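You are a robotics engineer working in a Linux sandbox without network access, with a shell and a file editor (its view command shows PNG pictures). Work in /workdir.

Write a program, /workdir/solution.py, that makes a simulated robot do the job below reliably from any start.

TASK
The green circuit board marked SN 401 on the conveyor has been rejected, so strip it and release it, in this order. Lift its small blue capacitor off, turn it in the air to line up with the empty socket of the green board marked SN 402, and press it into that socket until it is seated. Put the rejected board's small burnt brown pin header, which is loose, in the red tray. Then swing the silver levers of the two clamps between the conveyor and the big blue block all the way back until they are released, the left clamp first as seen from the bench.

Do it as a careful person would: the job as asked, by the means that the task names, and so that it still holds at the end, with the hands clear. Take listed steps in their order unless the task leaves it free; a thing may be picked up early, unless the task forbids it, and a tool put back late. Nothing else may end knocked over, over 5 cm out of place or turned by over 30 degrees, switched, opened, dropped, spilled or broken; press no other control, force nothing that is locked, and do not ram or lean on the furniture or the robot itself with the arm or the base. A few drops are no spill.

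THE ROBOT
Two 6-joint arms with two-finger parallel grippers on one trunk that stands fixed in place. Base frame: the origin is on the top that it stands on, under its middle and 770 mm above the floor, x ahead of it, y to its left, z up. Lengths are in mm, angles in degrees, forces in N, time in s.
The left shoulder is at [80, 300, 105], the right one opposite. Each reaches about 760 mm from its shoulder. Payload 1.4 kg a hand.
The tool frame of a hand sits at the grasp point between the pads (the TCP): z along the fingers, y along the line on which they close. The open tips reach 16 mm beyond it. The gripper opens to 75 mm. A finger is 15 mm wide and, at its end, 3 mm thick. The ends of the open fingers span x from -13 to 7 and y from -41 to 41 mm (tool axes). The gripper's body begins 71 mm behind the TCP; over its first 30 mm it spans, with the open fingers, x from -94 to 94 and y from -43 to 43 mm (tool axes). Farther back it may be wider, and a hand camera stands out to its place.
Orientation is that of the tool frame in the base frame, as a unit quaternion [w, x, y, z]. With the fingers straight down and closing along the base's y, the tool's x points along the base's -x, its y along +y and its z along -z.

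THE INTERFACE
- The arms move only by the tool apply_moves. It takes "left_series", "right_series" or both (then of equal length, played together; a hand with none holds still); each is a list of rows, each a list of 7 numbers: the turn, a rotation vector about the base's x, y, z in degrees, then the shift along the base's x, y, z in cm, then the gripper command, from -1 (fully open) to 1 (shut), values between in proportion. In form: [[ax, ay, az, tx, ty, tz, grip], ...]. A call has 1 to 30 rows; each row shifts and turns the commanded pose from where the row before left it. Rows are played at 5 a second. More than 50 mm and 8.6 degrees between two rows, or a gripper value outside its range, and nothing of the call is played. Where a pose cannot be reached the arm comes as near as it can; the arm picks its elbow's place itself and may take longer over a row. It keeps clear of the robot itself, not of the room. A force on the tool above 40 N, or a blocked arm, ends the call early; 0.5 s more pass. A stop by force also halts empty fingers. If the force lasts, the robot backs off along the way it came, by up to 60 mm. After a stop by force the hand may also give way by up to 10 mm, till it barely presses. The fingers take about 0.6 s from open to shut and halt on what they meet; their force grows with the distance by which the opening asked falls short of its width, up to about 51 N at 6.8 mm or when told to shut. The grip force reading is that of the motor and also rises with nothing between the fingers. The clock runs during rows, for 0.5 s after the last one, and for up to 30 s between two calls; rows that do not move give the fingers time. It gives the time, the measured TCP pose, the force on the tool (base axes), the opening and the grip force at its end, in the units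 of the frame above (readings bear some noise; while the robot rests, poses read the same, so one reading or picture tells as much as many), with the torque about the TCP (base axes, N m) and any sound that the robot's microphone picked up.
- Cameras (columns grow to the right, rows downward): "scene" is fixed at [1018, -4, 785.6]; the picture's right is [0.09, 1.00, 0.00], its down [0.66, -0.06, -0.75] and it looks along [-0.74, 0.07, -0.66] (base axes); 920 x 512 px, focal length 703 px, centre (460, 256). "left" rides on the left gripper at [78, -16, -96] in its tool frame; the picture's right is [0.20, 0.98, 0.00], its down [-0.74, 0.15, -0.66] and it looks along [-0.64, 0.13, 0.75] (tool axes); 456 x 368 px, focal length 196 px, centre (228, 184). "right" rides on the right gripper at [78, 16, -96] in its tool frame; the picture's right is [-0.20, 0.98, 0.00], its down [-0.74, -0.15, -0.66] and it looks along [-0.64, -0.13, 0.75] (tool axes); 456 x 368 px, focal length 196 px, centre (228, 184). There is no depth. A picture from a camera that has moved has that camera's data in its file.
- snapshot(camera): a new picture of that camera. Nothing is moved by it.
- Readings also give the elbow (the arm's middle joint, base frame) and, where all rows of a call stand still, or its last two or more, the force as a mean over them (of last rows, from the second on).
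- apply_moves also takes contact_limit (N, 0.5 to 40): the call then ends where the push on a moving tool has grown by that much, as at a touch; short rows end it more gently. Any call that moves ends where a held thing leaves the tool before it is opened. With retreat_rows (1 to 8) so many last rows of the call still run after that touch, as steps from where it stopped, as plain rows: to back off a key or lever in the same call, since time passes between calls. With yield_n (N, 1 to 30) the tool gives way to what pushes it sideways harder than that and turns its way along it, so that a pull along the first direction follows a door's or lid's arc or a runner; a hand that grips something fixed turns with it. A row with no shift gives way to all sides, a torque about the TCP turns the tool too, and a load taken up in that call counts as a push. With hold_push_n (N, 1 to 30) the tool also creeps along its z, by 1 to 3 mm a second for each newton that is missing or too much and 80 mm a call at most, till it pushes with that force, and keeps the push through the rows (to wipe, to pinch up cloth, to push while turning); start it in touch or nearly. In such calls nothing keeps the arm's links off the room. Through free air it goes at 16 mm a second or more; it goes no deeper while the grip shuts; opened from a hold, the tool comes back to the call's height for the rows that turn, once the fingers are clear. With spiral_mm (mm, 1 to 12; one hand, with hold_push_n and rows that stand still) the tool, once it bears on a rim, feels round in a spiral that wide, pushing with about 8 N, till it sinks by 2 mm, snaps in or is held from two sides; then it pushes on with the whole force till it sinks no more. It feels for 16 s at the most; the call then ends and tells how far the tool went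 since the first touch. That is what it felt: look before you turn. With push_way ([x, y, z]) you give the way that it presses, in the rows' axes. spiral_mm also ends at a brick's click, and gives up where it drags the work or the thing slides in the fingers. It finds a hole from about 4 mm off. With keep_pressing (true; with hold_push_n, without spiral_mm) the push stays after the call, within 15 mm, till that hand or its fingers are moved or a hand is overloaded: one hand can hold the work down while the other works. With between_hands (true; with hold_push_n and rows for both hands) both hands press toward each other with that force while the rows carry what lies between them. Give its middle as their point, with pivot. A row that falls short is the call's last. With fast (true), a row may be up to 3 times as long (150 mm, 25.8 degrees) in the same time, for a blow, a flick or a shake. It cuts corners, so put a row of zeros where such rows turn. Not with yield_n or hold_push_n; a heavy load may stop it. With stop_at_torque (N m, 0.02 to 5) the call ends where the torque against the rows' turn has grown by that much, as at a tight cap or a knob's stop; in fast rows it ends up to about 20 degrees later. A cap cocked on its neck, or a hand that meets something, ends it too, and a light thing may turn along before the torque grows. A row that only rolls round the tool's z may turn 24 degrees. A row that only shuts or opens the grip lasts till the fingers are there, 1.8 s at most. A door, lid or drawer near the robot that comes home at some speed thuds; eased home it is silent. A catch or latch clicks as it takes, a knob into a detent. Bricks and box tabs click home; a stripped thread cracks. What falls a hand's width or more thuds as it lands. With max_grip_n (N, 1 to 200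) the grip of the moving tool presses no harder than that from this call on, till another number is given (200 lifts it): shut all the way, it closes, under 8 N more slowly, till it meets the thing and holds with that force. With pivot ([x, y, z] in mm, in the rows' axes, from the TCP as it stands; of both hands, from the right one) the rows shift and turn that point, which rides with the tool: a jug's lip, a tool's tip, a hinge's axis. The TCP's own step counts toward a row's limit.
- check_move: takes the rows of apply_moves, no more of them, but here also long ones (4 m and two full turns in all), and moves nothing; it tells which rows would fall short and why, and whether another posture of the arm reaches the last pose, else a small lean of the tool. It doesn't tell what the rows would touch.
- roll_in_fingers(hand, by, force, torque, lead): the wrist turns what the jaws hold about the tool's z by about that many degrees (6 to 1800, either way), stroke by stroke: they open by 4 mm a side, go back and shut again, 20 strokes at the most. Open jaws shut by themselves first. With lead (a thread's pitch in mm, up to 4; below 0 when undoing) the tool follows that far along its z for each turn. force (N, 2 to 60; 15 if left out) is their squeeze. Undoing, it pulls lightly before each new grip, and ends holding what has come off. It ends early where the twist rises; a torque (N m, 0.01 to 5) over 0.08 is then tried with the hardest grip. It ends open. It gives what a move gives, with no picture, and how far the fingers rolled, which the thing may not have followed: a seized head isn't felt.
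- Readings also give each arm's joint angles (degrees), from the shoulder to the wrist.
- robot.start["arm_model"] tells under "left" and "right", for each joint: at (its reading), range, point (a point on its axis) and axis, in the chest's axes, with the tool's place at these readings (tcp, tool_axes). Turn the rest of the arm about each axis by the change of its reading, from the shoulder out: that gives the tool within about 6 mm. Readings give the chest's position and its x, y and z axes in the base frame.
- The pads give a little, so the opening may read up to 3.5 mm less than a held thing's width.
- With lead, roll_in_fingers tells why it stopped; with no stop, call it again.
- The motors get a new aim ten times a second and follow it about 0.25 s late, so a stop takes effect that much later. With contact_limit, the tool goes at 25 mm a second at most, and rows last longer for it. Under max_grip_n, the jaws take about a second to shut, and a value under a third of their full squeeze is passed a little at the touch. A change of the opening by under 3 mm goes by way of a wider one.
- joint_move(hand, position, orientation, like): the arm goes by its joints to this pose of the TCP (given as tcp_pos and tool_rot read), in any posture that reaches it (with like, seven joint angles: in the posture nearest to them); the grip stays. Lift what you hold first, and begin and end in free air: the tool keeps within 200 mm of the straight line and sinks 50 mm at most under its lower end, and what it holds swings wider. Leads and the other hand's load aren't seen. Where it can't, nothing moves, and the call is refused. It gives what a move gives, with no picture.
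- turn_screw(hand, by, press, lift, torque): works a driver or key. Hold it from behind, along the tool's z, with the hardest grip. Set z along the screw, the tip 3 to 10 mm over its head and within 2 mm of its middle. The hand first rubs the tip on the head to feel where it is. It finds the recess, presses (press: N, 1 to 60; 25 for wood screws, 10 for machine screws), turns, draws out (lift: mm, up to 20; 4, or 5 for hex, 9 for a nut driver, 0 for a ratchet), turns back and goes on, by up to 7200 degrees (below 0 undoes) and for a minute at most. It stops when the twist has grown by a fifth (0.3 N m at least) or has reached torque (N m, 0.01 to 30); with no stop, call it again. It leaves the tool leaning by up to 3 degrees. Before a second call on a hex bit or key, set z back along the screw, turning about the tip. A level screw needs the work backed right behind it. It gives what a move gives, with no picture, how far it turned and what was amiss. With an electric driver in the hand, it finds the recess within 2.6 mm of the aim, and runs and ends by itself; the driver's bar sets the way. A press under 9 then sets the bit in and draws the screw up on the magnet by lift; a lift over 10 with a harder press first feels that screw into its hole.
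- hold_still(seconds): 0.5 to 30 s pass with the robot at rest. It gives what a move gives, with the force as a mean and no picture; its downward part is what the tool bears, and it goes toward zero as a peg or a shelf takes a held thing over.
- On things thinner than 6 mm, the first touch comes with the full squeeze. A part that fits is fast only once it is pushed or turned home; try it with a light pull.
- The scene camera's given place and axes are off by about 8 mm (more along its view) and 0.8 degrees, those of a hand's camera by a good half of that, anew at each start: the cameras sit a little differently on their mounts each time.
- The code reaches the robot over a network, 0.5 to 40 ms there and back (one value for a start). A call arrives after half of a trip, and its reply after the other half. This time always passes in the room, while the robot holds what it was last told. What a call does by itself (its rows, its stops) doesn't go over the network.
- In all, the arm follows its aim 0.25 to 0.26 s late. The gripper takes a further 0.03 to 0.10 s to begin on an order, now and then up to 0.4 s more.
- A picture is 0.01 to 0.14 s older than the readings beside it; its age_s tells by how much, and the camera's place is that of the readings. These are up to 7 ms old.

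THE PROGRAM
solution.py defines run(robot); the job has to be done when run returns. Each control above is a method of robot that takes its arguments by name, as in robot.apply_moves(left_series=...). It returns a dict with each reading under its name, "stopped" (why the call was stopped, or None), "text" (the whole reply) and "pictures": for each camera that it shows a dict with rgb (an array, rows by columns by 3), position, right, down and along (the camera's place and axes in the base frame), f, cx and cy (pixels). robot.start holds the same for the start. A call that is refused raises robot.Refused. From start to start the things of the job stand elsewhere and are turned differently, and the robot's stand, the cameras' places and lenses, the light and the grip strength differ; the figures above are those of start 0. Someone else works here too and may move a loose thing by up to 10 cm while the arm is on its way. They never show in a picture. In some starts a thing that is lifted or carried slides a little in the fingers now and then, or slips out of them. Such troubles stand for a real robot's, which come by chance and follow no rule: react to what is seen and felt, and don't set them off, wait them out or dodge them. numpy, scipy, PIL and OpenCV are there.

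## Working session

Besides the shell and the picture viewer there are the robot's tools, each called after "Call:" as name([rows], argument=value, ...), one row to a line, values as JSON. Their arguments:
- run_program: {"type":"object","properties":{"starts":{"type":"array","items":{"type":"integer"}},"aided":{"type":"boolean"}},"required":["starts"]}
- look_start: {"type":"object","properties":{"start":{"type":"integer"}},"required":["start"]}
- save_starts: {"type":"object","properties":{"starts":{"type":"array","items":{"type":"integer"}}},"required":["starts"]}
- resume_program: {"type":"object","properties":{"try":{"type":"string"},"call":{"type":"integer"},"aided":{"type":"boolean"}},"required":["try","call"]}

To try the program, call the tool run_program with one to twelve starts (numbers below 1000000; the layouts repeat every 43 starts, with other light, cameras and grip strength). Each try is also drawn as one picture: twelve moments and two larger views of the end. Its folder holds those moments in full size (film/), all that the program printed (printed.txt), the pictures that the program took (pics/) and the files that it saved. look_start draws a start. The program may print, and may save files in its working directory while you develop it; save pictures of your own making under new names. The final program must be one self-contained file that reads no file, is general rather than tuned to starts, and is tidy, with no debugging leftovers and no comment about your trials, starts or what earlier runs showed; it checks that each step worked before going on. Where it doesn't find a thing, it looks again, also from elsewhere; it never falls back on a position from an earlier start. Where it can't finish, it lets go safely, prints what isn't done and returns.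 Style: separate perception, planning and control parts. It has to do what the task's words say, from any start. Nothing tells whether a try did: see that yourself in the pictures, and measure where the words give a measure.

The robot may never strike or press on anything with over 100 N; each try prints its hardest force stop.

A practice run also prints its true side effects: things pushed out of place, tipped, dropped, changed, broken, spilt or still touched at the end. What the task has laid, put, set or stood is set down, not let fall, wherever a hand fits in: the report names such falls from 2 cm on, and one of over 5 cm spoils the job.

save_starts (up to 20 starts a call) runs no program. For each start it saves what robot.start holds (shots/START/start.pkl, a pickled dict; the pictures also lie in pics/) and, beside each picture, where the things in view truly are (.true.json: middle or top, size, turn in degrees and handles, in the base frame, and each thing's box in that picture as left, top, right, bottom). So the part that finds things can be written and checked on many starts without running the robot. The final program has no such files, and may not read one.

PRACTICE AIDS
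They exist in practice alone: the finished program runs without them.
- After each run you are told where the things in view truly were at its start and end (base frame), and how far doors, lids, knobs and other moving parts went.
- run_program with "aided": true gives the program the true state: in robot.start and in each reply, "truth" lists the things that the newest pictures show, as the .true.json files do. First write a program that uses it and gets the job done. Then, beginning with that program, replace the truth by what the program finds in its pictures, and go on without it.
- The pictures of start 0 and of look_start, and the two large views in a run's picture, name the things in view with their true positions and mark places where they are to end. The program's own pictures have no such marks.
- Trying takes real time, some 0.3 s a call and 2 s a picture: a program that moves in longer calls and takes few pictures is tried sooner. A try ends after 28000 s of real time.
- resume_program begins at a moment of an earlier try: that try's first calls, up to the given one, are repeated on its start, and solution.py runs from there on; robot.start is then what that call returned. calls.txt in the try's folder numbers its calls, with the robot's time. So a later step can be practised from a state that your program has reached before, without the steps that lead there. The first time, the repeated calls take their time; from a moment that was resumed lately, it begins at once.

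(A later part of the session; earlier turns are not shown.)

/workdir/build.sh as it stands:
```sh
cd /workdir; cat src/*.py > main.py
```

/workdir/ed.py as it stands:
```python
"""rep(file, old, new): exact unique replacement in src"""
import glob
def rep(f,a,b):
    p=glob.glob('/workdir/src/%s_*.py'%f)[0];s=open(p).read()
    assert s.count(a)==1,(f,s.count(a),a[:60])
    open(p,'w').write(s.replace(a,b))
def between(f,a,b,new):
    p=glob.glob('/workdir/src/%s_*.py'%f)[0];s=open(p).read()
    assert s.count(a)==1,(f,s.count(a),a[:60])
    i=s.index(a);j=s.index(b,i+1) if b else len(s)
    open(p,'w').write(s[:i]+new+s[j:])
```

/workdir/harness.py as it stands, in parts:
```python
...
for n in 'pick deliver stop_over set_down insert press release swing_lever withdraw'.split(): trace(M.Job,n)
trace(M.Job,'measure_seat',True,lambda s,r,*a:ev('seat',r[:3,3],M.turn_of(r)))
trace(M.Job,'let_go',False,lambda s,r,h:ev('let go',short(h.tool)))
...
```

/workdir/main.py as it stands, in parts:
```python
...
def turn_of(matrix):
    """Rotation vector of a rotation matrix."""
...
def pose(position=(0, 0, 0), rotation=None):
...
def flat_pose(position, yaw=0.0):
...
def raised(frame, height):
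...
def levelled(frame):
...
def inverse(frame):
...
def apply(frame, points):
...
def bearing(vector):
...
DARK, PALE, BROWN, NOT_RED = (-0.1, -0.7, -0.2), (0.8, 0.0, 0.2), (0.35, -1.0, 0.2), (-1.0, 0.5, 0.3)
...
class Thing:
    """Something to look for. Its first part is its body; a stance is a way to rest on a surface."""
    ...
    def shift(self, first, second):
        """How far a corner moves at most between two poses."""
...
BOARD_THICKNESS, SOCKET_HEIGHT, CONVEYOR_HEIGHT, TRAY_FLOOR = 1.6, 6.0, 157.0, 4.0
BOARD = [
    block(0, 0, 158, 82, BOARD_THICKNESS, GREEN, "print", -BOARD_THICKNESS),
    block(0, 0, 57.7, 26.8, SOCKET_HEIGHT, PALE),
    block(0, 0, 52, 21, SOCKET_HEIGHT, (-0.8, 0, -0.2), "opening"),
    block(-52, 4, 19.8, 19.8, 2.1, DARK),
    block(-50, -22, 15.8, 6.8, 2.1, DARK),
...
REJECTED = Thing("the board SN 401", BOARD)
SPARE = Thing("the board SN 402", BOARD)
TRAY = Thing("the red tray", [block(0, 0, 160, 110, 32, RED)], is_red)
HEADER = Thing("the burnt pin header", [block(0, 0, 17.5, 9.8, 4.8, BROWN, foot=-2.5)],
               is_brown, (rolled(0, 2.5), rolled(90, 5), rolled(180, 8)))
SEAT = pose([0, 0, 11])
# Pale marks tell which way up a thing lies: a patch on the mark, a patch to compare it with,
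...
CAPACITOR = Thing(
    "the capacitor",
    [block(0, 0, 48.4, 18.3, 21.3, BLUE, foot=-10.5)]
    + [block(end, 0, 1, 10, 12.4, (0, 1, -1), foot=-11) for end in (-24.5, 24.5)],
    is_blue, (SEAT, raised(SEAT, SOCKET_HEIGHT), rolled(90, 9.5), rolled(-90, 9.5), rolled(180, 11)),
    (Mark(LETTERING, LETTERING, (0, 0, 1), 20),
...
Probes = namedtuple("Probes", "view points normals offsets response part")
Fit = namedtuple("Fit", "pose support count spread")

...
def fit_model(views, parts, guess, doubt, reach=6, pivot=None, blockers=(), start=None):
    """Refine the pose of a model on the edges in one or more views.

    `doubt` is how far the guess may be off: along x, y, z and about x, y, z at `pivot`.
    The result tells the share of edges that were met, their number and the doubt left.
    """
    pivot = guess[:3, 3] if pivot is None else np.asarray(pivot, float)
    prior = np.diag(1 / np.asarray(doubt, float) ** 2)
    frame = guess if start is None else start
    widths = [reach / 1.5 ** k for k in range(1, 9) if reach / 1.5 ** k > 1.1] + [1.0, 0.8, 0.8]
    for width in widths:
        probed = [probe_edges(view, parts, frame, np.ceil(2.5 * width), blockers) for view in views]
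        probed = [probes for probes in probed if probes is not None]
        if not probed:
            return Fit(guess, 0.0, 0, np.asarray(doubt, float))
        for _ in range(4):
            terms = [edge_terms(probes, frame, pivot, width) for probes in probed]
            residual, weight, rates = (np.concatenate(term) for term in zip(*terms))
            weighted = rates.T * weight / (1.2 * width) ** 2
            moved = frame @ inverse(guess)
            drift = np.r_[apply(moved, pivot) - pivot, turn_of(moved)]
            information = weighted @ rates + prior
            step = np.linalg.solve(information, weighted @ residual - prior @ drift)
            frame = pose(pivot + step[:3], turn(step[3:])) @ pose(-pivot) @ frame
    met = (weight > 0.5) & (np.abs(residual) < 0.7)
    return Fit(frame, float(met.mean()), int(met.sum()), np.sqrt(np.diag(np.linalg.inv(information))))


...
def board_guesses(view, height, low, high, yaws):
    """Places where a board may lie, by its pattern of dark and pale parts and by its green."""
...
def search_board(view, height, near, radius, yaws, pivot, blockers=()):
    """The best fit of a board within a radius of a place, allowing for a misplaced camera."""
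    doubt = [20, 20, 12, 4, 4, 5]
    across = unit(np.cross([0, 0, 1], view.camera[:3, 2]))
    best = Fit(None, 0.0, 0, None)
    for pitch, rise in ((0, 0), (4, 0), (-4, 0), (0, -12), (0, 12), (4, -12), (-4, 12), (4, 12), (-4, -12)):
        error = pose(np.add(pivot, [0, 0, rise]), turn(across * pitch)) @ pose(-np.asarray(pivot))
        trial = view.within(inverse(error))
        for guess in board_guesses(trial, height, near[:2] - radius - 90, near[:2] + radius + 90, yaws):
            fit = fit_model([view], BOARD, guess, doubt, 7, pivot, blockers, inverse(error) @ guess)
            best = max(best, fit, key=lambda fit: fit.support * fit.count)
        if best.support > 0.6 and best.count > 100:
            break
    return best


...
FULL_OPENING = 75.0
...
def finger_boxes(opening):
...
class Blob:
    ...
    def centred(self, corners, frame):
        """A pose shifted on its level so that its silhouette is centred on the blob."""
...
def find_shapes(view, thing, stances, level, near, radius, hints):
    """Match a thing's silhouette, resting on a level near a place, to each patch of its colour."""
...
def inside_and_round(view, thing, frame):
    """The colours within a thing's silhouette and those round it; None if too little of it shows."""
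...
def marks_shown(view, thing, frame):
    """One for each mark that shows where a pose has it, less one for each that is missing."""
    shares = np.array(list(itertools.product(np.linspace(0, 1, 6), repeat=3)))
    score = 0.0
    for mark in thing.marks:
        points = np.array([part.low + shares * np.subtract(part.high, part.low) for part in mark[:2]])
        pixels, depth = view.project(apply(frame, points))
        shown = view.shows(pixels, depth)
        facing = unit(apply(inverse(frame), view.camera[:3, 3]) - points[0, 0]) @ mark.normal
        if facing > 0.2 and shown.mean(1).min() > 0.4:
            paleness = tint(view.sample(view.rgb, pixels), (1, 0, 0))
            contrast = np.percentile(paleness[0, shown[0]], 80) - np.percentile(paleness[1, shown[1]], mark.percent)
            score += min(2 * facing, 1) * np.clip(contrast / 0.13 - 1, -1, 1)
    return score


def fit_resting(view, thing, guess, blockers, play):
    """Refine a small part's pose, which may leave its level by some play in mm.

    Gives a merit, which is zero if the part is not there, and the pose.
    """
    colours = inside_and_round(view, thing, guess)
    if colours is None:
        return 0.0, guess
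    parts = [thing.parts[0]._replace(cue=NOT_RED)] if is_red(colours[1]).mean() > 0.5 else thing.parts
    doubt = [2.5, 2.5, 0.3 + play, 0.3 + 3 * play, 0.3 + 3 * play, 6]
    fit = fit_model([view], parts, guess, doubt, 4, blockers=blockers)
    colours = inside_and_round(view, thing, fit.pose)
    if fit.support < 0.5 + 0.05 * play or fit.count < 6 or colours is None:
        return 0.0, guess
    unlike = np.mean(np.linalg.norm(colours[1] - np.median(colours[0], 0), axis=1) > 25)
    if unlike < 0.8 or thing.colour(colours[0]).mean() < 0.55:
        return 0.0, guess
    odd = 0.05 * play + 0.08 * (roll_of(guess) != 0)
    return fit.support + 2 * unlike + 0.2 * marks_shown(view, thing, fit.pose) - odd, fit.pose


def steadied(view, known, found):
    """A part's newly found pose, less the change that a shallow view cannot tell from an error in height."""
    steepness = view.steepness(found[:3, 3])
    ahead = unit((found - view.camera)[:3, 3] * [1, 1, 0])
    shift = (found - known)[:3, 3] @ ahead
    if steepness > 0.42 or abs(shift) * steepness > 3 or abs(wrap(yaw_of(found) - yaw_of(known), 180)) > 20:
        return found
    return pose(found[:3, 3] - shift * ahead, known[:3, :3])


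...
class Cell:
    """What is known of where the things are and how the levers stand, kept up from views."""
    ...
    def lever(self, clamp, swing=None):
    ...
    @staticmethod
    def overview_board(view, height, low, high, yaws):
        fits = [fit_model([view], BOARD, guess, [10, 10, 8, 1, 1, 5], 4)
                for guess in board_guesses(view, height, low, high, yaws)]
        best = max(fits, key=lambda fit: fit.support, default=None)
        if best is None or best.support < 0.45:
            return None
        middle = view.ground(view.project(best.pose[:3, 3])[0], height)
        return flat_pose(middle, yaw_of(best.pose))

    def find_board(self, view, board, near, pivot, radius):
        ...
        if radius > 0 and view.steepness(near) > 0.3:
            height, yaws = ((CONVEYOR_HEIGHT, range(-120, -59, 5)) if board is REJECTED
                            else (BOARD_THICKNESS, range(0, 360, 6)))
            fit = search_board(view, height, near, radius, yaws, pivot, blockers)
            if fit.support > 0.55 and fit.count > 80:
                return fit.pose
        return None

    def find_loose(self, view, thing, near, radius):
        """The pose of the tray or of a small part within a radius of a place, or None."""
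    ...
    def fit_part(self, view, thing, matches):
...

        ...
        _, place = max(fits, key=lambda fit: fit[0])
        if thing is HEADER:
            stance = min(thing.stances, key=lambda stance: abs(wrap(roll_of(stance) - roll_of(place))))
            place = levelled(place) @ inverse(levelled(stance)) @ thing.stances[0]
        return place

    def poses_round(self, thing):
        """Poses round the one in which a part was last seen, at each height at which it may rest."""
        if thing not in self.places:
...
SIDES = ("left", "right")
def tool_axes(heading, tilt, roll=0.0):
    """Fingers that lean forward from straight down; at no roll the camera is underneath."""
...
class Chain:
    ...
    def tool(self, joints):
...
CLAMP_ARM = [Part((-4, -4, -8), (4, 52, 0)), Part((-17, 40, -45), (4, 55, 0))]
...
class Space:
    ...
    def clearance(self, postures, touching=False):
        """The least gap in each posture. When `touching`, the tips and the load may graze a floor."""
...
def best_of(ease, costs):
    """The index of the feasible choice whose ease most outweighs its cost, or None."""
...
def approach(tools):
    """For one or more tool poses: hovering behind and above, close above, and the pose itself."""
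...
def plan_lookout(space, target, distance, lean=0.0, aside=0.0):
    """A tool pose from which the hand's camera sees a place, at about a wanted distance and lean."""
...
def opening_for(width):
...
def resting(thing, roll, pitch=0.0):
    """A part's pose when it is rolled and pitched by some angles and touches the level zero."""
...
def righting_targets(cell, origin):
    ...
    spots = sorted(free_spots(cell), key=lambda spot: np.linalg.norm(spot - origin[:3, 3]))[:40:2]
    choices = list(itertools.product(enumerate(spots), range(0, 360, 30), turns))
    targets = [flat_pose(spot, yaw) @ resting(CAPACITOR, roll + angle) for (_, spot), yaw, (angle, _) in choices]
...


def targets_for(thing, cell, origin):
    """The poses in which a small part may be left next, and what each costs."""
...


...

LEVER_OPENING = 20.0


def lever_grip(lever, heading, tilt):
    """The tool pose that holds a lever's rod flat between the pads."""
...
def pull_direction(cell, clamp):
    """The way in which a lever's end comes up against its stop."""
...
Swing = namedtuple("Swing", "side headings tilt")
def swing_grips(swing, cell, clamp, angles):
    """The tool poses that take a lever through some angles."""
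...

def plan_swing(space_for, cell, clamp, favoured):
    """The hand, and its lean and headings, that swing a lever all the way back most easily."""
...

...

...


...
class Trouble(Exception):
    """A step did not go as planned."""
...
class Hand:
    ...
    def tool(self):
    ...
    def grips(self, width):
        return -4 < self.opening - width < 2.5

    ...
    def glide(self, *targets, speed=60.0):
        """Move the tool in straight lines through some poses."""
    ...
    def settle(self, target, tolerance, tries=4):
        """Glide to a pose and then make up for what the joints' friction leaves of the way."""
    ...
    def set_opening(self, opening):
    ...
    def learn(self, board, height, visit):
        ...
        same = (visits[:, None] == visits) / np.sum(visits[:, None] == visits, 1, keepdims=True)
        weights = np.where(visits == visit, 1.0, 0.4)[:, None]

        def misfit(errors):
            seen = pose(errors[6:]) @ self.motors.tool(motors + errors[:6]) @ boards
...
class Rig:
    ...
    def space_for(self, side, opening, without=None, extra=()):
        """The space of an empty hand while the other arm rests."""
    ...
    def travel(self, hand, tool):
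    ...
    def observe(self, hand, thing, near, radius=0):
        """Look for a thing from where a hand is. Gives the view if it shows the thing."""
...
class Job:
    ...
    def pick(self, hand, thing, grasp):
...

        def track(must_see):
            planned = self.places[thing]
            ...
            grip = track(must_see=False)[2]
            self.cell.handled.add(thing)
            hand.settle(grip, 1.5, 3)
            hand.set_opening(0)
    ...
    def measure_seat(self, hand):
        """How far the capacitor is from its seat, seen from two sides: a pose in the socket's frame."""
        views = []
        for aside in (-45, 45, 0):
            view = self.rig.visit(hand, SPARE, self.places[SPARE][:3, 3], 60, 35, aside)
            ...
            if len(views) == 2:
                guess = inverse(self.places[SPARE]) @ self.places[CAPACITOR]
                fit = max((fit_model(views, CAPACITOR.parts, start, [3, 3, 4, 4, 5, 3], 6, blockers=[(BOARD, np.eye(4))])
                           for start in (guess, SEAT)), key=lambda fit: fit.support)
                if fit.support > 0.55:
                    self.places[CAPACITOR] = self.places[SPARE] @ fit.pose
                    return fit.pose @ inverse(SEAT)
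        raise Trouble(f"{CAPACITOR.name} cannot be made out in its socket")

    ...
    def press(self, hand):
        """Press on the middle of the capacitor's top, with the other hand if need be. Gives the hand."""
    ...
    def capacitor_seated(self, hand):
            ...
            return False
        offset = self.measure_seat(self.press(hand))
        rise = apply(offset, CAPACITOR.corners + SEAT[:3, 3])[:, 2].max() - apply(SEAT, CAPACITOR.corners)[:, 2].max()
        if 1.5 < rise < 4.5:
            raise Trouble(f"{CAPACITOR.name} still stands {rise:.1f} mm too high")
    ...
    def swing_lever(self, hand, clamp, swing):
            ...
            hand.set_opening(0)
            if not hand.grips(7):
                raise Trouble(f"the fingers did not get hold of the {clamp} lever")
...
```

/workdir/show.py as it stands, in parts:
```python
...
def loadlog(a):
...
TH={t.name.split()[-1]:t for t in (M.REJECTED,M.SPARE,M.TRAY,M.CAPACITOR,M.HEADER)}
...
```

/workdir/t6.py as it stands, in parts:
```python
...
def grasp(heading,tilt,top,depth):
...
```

```bash
cd /workdir && export OMP_NUM_THREADS=1 && python show.py 034_start37 22,23,31,34 capacitor; cat > t50.py <<'E'
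"""why is a part not seen: t50.py RUN idx,.. thing"""
from show import *
np.set_printoptions(precision=2,suppress=True,linewidth=170)
L=loadlog(sys.argv[1]);th=TH[sys.argv[3]]
for i in map(int,sys.argv[2].split(',')):
    e=L[i];v=e['view'];P=e['places'];c=M.Cell();c.places={TH[k]:p for k,p in P.items()};c.handled={th} if P[sys.argv[3]][2,3]<100 else set()
    rec=[];fr=M.fit_resting
    def g(view,thing,guess,b,play):
        r=fr(view,thing,guess,b,play)
        f=M.fit_model([view],thing.parts,guess,[2.5,2.5,.3+play,.3+3*play,.3+3*play,6],4,blockers=b);col=M.inside_and_round(view,thing,f.pose)
        if col is not None: rec.append((f.support,f.count,np.mean(np.linalg.norm(col[1]-np.median(col[0],0),axis=1)>25),thing.colour(col[0]).mean(),play,r[0],*f.pose[:3,3]))
        return r
    M.fit_resting=g;h=c.find_loose(v,th,P[sys.argv[3]][:3,3],40);M.fit_resting=fr
    print(i,h is not None,len(rec),'support count unlike colour play merit xyz');print(np.array(sorted(rec,reverse=True)[:3]))
E
python t50.py 034_start37 23,34 capacitor
```

```text
23 False 43 support count unlike colour play merit xyz
[[  0.9   71.     1.     0.5    2.     0.   255.39 -37.17  14.9 ]
 [  0.88  70.     1.     0.5    0.     0.   256.37 -35.55  16.93]
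 [  0.88  70.     1.     0.5    0.     0.   256.43 -35.43  16.98]]
34 False 30 support count unlike colour play merit xyz
[[  0.9   80.     1.     0.51   2.     0.   252.95 -38.24  13.58]
 [  0.88  77.     1.     0.51   0.     0.   251.83 -40.09  11.39]
 [  0.87  76.     1.     0.51   0.     0.   251.79 -40.16  11.35]]
```

View /workdir/v/m.png

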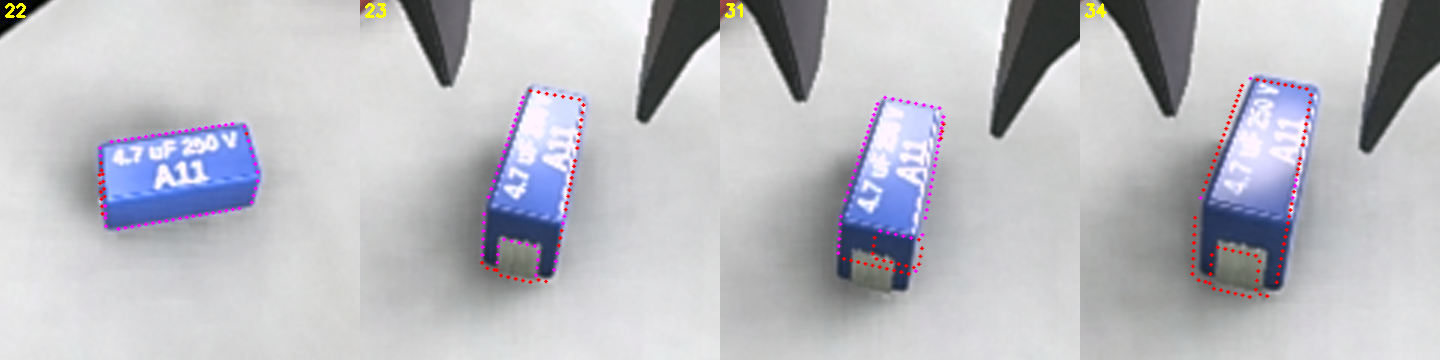

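```bash
cd /workdir && export OMP_NUM_THREADS=1 && python - <<'E'
from ed import *
rep('f','''thing.colour(colours[0]).mean() < 0.55:''','''thing.colour(colours[0]).mean() < (0.55 if fit.count < 45 else 0.3):''')
rep('p','''        return -4 < self.opening - width < 2.5''','''        return -4 < self.opening - width < 1.7 + 0.05 * width''')
E
sh build.sh; for s in 30 36; do grep -v "pull \|prepare\|nudge\|mount\|locate" runs/034_start$s/events.txt | grep -B6 -A3 "header is not where" | tr -s ' ' | cut -c1-110; echo; done;  grep -v "pull \|reg \|prepare\|nudge\|mount\|locate" runs/034_start36/events.txt | sed -n '/header has left/,/release left/p' | tr -s ' ' | cut -c1-110
```

```text
117.7 overview tray[ 341.3 -312.1 0. ]/79.0
123.0 reg 401 0.82 n373 [ 0. 0.1 0.3 -0.2 -0.6 3.7 0.2 -4.5 0.7]
123.0 observe header v17 [548.6 74.6 158.8]/85.3
123.0 pick l header w18 t50
126.4 reg 401 0.59 n250 [ 0. 0. 0.4 -0.2 -0.4 3.8 0.7 -4.2 1.2]
126.4 observe header v18 NOT SEEN
126.4 TROUBLE the burnt pin header is not where it was
129.0 reg 401 0.83 n328 [ 0. 0. 0.4 -0.1 -0.3 3.9 0.8 -4. 0.7]
129.0 observe header v19 [555.5 17.9 158.7]/101.4
143.8 reg 402 0.87 n396 [ 0. 0.5 0.4 1.3 1.8 -0.6 6.8 5.7 1.3]

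119.1 overview tray[ 253.1 -141. 0. ]/142.0
124.3 reg 401 0.85 n362 [-0. -0.3 0.3 -0.2 1.8 3.1 0.2 2.7 -1.2]
124.3 observe header v18 [494.4 74. 158.7]/84.3
124.3 pick l header w18 t32
127.8 reg 401 0.80 n313 [-0. -0.3 0.4 -0.4 1.9 3.3 0.1 3. -0.3]
127.8 observe header v19 [503.9 104.4 159.1]/100.9
127.8 TROUBLE the burnt pin header is not where it was
130.5 reg 401 0.88 n333 [-0. -0.3 0.4 -0.4 2. 3.3 0.2 3.2 -0.4]
130.5 observe header v20 [502.8 104.1 159.4]/101.4
130.5 pick l header w18 t34

149.7 TROUBLE the burnt pin header has left the fingers
151.6 observe header v23 NOT SEEN
155.0 observe header v24 NOT SEEN
162.4 observe header v25 NOT SEEN
167.4 overview header[283.5 -57. 2.5]/62.1
181.8 observe header v27 [248.4 -60.7 2.5]/64.1
187.6 observe tray v28 [ 216.6 -147.4 0. ]/147.0
187.6 pick l header w10 t20
191.7 observe header v29 [249. -62. 2.5]/64.9
195.2 observe header v30 [247.1 -62.2 2.5]/64.9
199.6 settled [0.8 0.7 0.7]
200.5 shut 8.9
202.7 deliver l
207.3 observe tray v31 [ 216.6 -149. 0. ]/147.0
207.3 set_down l [ 216.6 -149. 12.8]/147.0 tray
209.3 observe tray v32 [ 217.3 -149.1 0. ]/147.0
212.9 let go [ 214.3 -147.8 29.8]/147.0
218.0 observe header v33 [ 217.5 -150.3 6.5]/149.7
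225.5 observe tray v34 [ 218.9 -149.1 0. ]/147.0
225.5 release left
```

```bash
cd /workdir && export OMP_NUM_THREADS=1 && python - <<'E'
from ed import *
between('r','''        def track(must_see):''','''            self.cell.handled.add(thing)''','''        def way():
            return approach(levelled(self.places[thing]) @ grasp.tool)

        def track():
            planned = self.places[thing]
            view = self.rig.observe(hand, thing, planned[:3, 3])
            ease = self.rig.space_for(hand.side, hand.opening, thing).ease(way()[None])[0]
            if thing.shift(planned, self.places[thing]) > 15 or ease < 0:
                raise Trouble(f"{thing.name} is not where it was")
            return view

        hand.set_opening(opening_for(grasp.width))
        for height in (0, 30):
            self.rig.travel(hand, raised(way()[0], height))
            if track():
                break
        else:
            raise Trouble(f"{thing.name} is not where it was")
        try:
            hand.glide(way()[1])
            track()
''')
rep('r','hand.settle(grip, 1.5, 3)','hand.settle(way()[2], 1.5, 3)')
E
sed -n '/def pick/,/def check_loose/p' src/r_job.py | tail -24; sh build.sh; python - <<'E'
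import re,ast,collections
s=open('main.py').read();t=ast.parse(s)
names=set()
for n in ast.walk(t):
    if isinstance(n,(ast.FunctionDef,ast.ClassDef)): names.add(n.name)
    if isinstance(n,ast.Name) and isinstance(n.ctx,ast.Store): names.add(n.id)
    if isinstance(n,ast.Attribute) and isinstance(n.ctx,ast.Store): names.add(n.attr)
    if isinstance(n,ast.arg): names.add(n.arg)
for m in re.finditer(r'namedtuple\("\w+", "([^"]*)"',s): names|=set(m.group(1).split())
print([n for n in names if len(re.findall(r'\b%s\b'%n,s))<2], [n for m in re.finditer(r'namedtuple\("\w+", "([^"]*)"',s) for n in m.group(1).split() if '.'+n not in s])
import glob
for f in sorted(glob.glob('src/*.py')):
    for i,l in enumerate(open(f)):
        if len(l)>113: print(f[4],i+1,len(l)-1,l.strip()[:200])
E
```

```text
            self.rig.travel(hand, raised(way()[0], height))
            if track():
                break
        else:
            raise Trouble(f"{thing.name} is not where it was")
        try:
            hand.glide(way()[1])
            track()
            self.cell.handled.add(thing)
            hand.settle(way()[2], 1.5, 3)
            hand.set_opening(0)
            if not hand.grips(grasp.width):
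                hand.set_opening(opening_for(grasp.width))
                raise Trouble(f"the fingers did not get hold of {thing.name}")
            if thing is CAPACITOR:
                self.rig.observe(hand, thing, self.places[thing][:3, 3])
            origin = self.places.pop(thing)
            hand.load = Load(thing, squared(inverse(hand.tool) @ origin), grasp.width, origin)
            if thing is CAPACITOR and self.cell.bearer(origin[:3, 3]) is SPARE:
                self.check_loose(hand)
        finally:
            self.back_out(hand)

    def check_loose(self, hand):
['run'] ['pale', 'plain', 'spread', 'board', 'height']
b 105 113 for x, y, length, width in ((0, 29, 7, 44), (-5.5, 48, 18, 11)) for cue in (PALE, DARK)]
e 61 116 blockers = [(parts, inverse(frame) @ place) for parts, place in [(finger_boxes(opening), np.eye(4)), *blockers]]
e 66 114 fits = [fit_model([view], thing.parts, held, [8, 0.7, 5, 0.3, 15, 0.3], 6, blockers=blockers, start=start)
f 79 113 starts = [blob.centred(corners, flat_pose((0, 0, level), yaw) @ stance) for yaw in range(0, 180, 15)]
f 108 116 contrast = np.percentile(paleness[0, shown[0]], 80) - np.percentile(paleness[1, shown[1]], mark.percent)
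g 101 119 matches = [match for level in levels for match in find_shapes(view, thing, stances, level, near, radius, hints)
l 87 115 gaps = np.minimum(gaps, np.linalg.norm(np.maximum(beyond, 0), axis=-1) + np.minimum(beyond.max(-1), 0))
l 103 118 ease[open_to] = np.minimum(ease[open_to], self.clearance(postures[open_to, index], touching) / margin)
m 29 113 costs = np.abs(choices - [lean, aside, 1]) @ [1 / 150, 1 / 200, 0.4] + np.maximum(choices[:, 0] - 45, 0) / 50
m 38 121 floor, side_cost, end_cost = (-3.0, 0.3, 0.0) if thing is HEADER else (-3.5, 0.5, 0.0) if roll else (-1.0, 0.0, 0.25)
m 75 113 targets = [flat_pose(spot, yaw) @ resting(CAPACITOR, roll + angle) for (_, spot), yaw, (angle, _) in choices]
m 92 116 return np.array(targets), np.array([abs(x) / 250 + abs(y) / 120 + abs(roll) / 200 for x, y, _, roll in choices])
m 162 114 """A pose on the bench that the holding hand reaches, if possible one from which the target can be reached."""
m 182 115 tools = np.array([pose(top, tool_axes(outward + swing, tilt)) @ pose([-5, 0, -16]) for tilt, swing in choices])
m 183 126 best = best_of(space.ease(approach(tools)), np.array([abs(tilt - 10) / 40 + abs(swing) / 400 for tilt, swing in choices]))
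m 213 114 return [lever_grip(cell.lever(clamp, angle), heading, swing.tilt) for angle, heading in zip(angles, headings)]
m 224 114 return space_for(side, opening, clamp, [(CLAMP_ARM, cell.lever(clamp, angle))]).ease(np.array(series))
m 230 115 stages += [ease([lever_approach(grip) for grip in grips[:, k]], LEVER_OPENING, angles[k]) for k in (0, -1)]
p 87 117 rows = [[*turn_of(after @ inverse(before)).tolist(), *((after - before)[:3, 3] / 10).tolist(), self.grip]
p 107 114 dense = np.concatenate([np.linspace(a, b, 12, endpoint=False) for a, b in zip(way, way[1:])] + [way[-1:]])
p 178 113 astray = (self.motors.tool(self.home + errors[:6]) - self.motors.tool(self.home))[:3, 3] + errors[6:]
q 156 117 merits = {seeker: plan_lookout(self.space_for(seeker.side, FULL_OPENING), near, distance, 0, aside).merit
r 102 114 stays, follows = (fit_model([view], BOARD, raised(board, height), [2] * 6, 5).count for height in (0, 12))
r 232 121 fit = max((fit_model(views, CAPACITOR.parts, start, [3, 3, 4, 4, 5, 3], 6, blockers=[(BOARD, np.eye(4))])
r 277 118 rise = apply(offset, CAPACITOR.corners + SEAT[:3, 3])[:, 2].max() - apply(SEAT, CAPACITOR.corners)[:, 2].max()
```

```bash
cd /workdir && export OMP_NUM_THREADS=1 && cp main.py before.py && python - <<'E'
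from ed import *
rep('c','"pose support count spread"','"pose support count"')
rep('c','The result tells the share of edges that were met, their number and the doubt left.','The result tells the share of the edge points that were met, and their number.')
rep('c','return Fit(guess, 0.0, 0, np.asarray(doubt, float))','return Fit(guess, 0.0, 0)')
rep('c','''            information = weighted @ rates + prior
            step = np.linalg.solve(information, weighted @ residual - prior @ drift)''','''            step = np.linalg.solve(weighted @ rates + prior, weighted @ residual - prior @ drift)''')
rep('c','return Fit(frame, float(met.mean()), int(met.sum()), np.sqrt(np.diag(np.linalg.inv(information))))','return Fit(frame, float(met.mean()), int(met.sum()))')
rep('d','Fit(None, 0.0, 0, None)','Fit(None, 0.0, 0)')
rep('b','''                         for x, y, length, width in ((0, 29, 7, 44), (-5.5, 48, 18, 11)) for cue in (PALE, DARK)]''','''                         for x, y, length, width in ((0, 29, 7, 44), (-5.5, 48, 18, 11))
                         for cue in (PALE, DARK)]''')
rep('e','''    blockers = [(parts, inverse(frame) @ place) for parts, place in [(finger_boxes(opening), np.eye(4)), *blockers]]
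''','''    blockers = [(parts, inverse(frame) @ place)
                for parts, place in [(finger_boxes(opening), np.eye(4)), *blockers]]
''')
rep('e','''        fits = [fit_model([view], thing.parts, held, [8, 0.7, 5, 0.3, 15, 0.3], 6, blockers=blockers, start=start)
                for start in slid]
''','''        doubt = [8, 0.7, 5, 0.3, 15, 0.3]
        fits = [fit_model([view], thing.parts, held, doubt, blockers=blockers, start=start) for start in slid]
''')
rep('f','''            starts = [blob.centred(corners, flat_pose((0, 0, level), yaw) @ stance) for yaw in range(0, 180, 15)]
''','''            starts = [blob.centred(corners, flat_pose((0, 0, level), yaw) @ stance)
                      for yaw in range(0, 180, 15)]
''')
rep('f','''            contrast = np.percentile(paleness[0, shown[0]], 80) - np.percentile(paleness[1, shown[1]], mark.percent)
            score += min(2 * facing, 1) * np.clip(contrast / 0.13 - 1, -1, 1)
''','''            pale = np.percentile(paleness[0, shown[0]], 80)
            plain = np.percentile(paleness[1, shown[1]], mark.percent)
            score += min(2 * facing, 1) * np.clip((pale - plain) / 0.13 - 1, -1, 1)
''')
rep('f','''        points = np.array([part.low + shares * np.subtract(part.high, part.low) for part in mark[:2]])
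''','''        points = np.array([part.low + shares * np.subtract(part.high, part.low)
                           for part in (mark.pale, mark.plain)])
''')
rep('g','''        matches = [match for level in levels for match in find_shapes(view, thing, stances, level, near, radius, hints)
''','''        matches = [match for level in levels
                   for match in find_shapes(view, thing, stances, level, near, radius, hints)
''')
rep('l','''            gaps = np.minimum(gaps, np.linalg.norm(np.maximum(beyond, 0), axis=-1) + np.minimum(beyond.max(-1), 0))
''','''            outside, inside = np.linalg.norm(np.maximum(beyond, 0), axis=-1), np.minimum(beyond.max(-1), 0)
            gaps = np.minimum(gaps, outside + inside)
''')
rep('l','''                ease[open_to] = np.minimum(ease[open_to], self.clearance(postures[open_to, index], touching) / margin)
''','''                gaps = self.clearance(postures[open_to, index], touching)
                ease[open_to] = np.minimum(ease[open_to], gaps / margin)
''')
rep('m','''    costs = np.abs(choices - [lean, aside, 1]) @ [1 / 150, 1 / 200, 0.4] + np.maximum(choices[:, 0] - 45, 0) / 50
''','''    costs = np.abs(choices - [lean, aside, 1]) @ [1 / 150, 1 / 200, 0.4]
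    costs += np.maximum(choices[:, 0] - 45, 0) / 50
''')
rep('m','''    floor, side_cost, end_cost = (-3.0, 0.3, 0.0) if thing is HEADER else (-3.5, 0.5, 0.0) if roll else (-1.0, 0.0, 0.25)
''','''    if thing is HEADER:
        floor, side_cost, end_cost = -3.0, 0.3, 0.0
    elif roll:
        floor, side_cost, end_cost = -3.5, 0.5, 0.0
    else:
        floor, side_cost, end_cost = -1.0, 0.0, 0.25
''')
between('m','''    choices = list(itertools.product(enumerate(spots)''','''def targets_for''','''    targets, costs = [], []
    for (rank, spot), yaw, (angle, cost) in itertools.product(enumerate(spots), range(0, 360, 30), turns):
        targets.append(flat_pose(spot, yaw) @ resting(CAPACITOR, roll + angle))
        costs.append(rank / 100 + cost)
    return np.reshape(targets, (-1, 4, 4)), np.array(costs)


''')
rep('m','''    return np.array(targets), np.array([abs(x) / 250 + abs(y) / 120 + abs(roll) / 200 for x, y, _, roll in choices])
''','''    costs = [abs(x) / 250 + abs(y) / 120 + abs(roll) / 200 for x, y, _, roll in choices]
    return np.array(targets), np.array(costs)
''')
rep('m','''"""A pose on the bench that the holding hand reaches, if possible one from which the target can be reached."""''','''"""A pose on the bench that the holding hand reaches, at best one from which a hand reaches the target."""''')
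rep('m','''    tools = np.array([pose(top, tool_axes(outward + swing, tilt)) @ pose([-5, 0, -16]) for tilt, swing in choices])
    best = best_of(space.ease(approach(tools)), np.array([abs(tilt - 10) / 40 + abs(swing) / 400 for tilt, swing in choices]))
''','''    tools = np.array([pose(top, tool_axes(outward + swing, tilt)) @ pose([-5, 0, -16])
                      for tilt, swing in choices])
    costs = np.array([abs(tilt - 10) / 40 + abs(swing) / 400 for tilt, swing in choices])
    best = best_of(space.ease(approach(tools)), costs)
''')
rep('m','''    return [lever_grip(cell.lever(clamp, angle), heading, swing.tilt) for angle, heading in zip(angles, headings)]
''','''    return [lever_grip(cell.lever(clamp, angle), heading, swing.tilt)
            for angle, heading in zip(angles, headings)]
''')
between('m','def plan_swing(',None,'''def swing_ease(space_for, cell, clamp, swings):
    """How easily one hand makes each of some swings: from its approach to its last pull and its way back."""
    angles = np.linspace(cell.swings[clamp], 0, 5)
    grips = np.array([swing_grips(swing, cell, clamp, angles) for swing in swings])

    def ease(series, opening, angle):
        space = space_for(swings[0].side, opening, clamp, [(CLAMP_ARM, cell.lever(clamp, angle))])
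        return space.ease(np.array(series))

    stages = [ease(grips[:, k, None], ROD_THICKNESS, angle) for k, angle in enumerate(angles)]
    stages += [ease(list(map(lever_approach, grips[:, k])), LEVER_OPENING, angles[k]) for k in (0, -1)]
    stages += [ease(pose(18 * pull_direction(cell, clamp)) @ grips[:, -1:], ROD_THICKNESS, 0)]
    return np.min(stages, 0)


def plan_swing(space_for, cell, clamp, favoured):
    """The hand, and its lean and headings, that swing a lever all the way back most easily."""
    choices = list(itertools.product((-15, 0, 15, 30), (-15, 0, 15), range(40, 85, 2)))
    swings, eases, costs = [], [], []
    for side in SIDES:
        outward = bearing(cell.lever(clamp)[:3, 3] - space_for(side, 0).chain.foot)
        own = [Swing(side, (outward + last, outward + first), tilt) for first, last, tilt in choices]
        swings += own
        eases += list(swing_ease(space_for, cell, clamp, own))
        costs += [(abs(first) + abs(last)) / 300 + tilt / 100 - 0.3 * (side == favoured)
                  for first, last, tilt in choices]
    best = best_of(np.array(eases), np.array(costs))
    return None if best is None else swings[best]
''')
rep('m','LEVER_OPENING = 20.0\n','ROD_THICKNESS, LEVER_OPENING = 7.0, 20.0\n')
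rep('r','hand.grips(7)','hand.grips(ROD_THICKNESS)')
rep('p','''            rows = [[*turn_of(after @ inverse(before)).tolist(), *((after - before)[:3, 3] / 10).tolist(), self.grip]
                    for before, after in zip(batch, batch[1:])]
''','''            rows = [np.r_[turn_of(after @ inverse(before)), (after - before)[:3, 3] / 10, self.grip].tolist()
                    for before, after in zip(batch, batch[1:])]
''')
rep('p','''        dense = np.concatenate([np.linspace(a, b, 12, endpoint=False) for a, b in zip(way, way[1:])] + [way[-1:]])
''','''        legs = [np.linspace(first, second, 12, endpoint=False) for first, second in zip(way, way[1:])]
        dense = np.concatenate(legs + [way[-1:]])
''')
rep('p','''            astray = (self.motors.tool(self.home + errors[:6]) - self.motors.tool(self.home))[:3, 3] + errors[6:]
''','''            astray = self.motors.tool(self.home + errors[:6])[:3, 3] + errors[6:] - at_home
''')
rep('p','''        weights = np.where(visits == visit, 1.0, 0.4)[:, None]
''','''        weights = np.where(visits == visit, 1.0, 0.4)[:, None]
        at_home = self.motors.tool(self.home)[:3, 3]
''')
rep('q','''            merits = {seeker: plan_lookout(self.space_for(seeker.side, FULL_OPENING), near, distance, 0, aside).merit
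                      + 0.1 * (seeker is self.active) + 0.2 * seeker.prepared
                      for seeker in ([hand] if hand else self.hands.values())}
''','''            merits = {}
            for seeker in [hand] if hand else self.hands.values():
                lookout = plan_lookout(self.space_for(seeker.side, FULL_OPENING), near, distance, 0, aside)
                merits[seeker] = lookout.merit + 0.1 * (seeker is self.active) + 0.2 * seeker.prepared
''')
rep('r','''        stays, follows = (fit_model([view], BOARD, raised(board, height), [2] * 6, 5).count for height in (0, 12))
        if follows > stays:''','''        stays, follows = (fit_model([view], BOARD, raised(board, height), [2] * 6, 5) for height in (0, 12))
        if follows.count > stays.count:''')
rep('r','''                guess = inverse(self.places[SPARE]) @ self.places[CAPACITOR]
                fit = max((fit_model(views, CAPACITOR.parts, start, [3, 3, 4, 4, 5, 3], 6, blockers=[(BOARD, np.eye(4))])
                           for start in (guess, SEAT)), key=lambda fit: fit.support)
''','''                fit = fit_in_socket(views, inverse(self.places[SPARE]) @ self.places[CAPACITOR])
''')
rep('f','''def steadied(''','''def fit_in_socket(views, guess):
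    """The capacitor's pose in a socket; the views, the guess and the result are in the board's frame."""
    fits = [fit_model(views, CAPACITOR.parts, start, [3, 3, 4, 4, 5, 3], blockers=[(BOARD, np.eye(4))])
            for start in (guess, SEAT)]
    return max(fits, key=lambda fit: fit.support)


def steadied(''')
rep('r','''                    return fit.pose @ inverse(SEAT)
''','''                    return apply(fit.pose, CAPACITOR.corners)[:, 2].max() - seated
''')
rep('r','''        """How far the capacitor is from its seat, seen from two sides: a pose in the socket's frame."""
        views = []
''','''        """How much higher the capacitor stands than when it is seated, as seen from two sides."""
        seated = apply(SEAT, CAPACITOR.corners)[:, 2].max()
        views = []
''')
rep('r','''        offset = self.measure_seat(self.press(hand))
        rise = apply(offset, CAPACITOR.corners + SEAT[:3, 3])[:, 2].max() - apply(SEAT, CAPACITOR.corners)[:, 2].max()
''','''        rise = self.measure_seat(self.press(hand))
''')
E
sed -i "s/lambda s,r,\*a:ev('seat',r\[:3,3\],M.turn_of(r))/lambda s,r,*a:ev('seat rise %.1f'%r)/" harness.py; grep -n "seat" harness.py | cut -c1-120
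sh build.sh; python -c "import main"; awk 'length>111' main.py | wc -l;  awk 'length>111' main.py | cut -c1-140
```

```text
59:trace(M.Job,'measure_seat',True,lambda s,r,*a:ev('seat rise %.1f'%r))
2
                place = self.overview_board(view, CONVEYOR_HEIGHT, (400, -450), (780, 450), range(-120, -59, 5))
        shift = hand.learn(place, CONVEYOR_HEIGHT if board is REJECTED else BOARD_THICKNESS, self.visits[board])
```

```bash
cd /workdir && python - <<'E'
from ed import *
rep('g','''                place = self.overview_board(view, CONVEYOR_HEIGHT, (400, -450), (780, 450), range(-120, -59, 5))
            elif thing is SPARE:
                place = self.overview_board(view, BOARD_THICKNESS, (-100, -600), (500, 600), range(0, 360, 6))
''','''                place = self.overview_board(view, thing, (400, -450), (780, 450))
            elif thing is SPARE:
                place = self.overview_board(view, thing, (-100, -600), (500, 600))
''')
rep('g','''    def overview_board(view, height, low, high, yaws):
''','''    def overview_board(view, board, low, high):
        """A board's pose between two corners in a view of the whole cell, or None."""
        height = LEVELS[board]
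''')
rep('g','''for guess in board_guesses(view, height, low, high, yaws)]''','''for guess in board_guesses(view, height, low, high, YAWS[board])]''')
rep('g','''            height, yaws = ((CONVEYOR_HEIGHT, range(-120, -59, 5)) if board is REJECTED
                            else (BOARD_THICKNESS, range(0, 360, 6)))
            fit = search_board(view, height, near, radius, yaws, pivot, blockers)
''','''            fit = search_board(view, LEVELS[board], near, radius, YAWS[board], pivot, blockers)
''')
rep('q','CONVEYOR_HEIGHT if board is REJECTED else BOARD_THICKNESS','LEVELS[board]')
rep('b','''SPARE = Thing("the board SN 402", BOARD)
''','''SPARE = Thing("the board SN 402", BOARD)
# The rejected board rides on the conveyor, in line with it; the other lies on the bench, turned any way.
LEVELS = {REJECTED: CONVEYOR_HEIGHT, SPARE: BOARD_THICKNESS}
YAWS = {REJECTED: range(-120, -59, 5), SPARE: range(0, 360, 6)}
''')
E
sh build.sh; python -c "import main"; awk 'length>111' main.py | wc -l; cat solution.py
```

```text
0
import sys
sys.path.insert(0,'/workdir')
from harness import run
```

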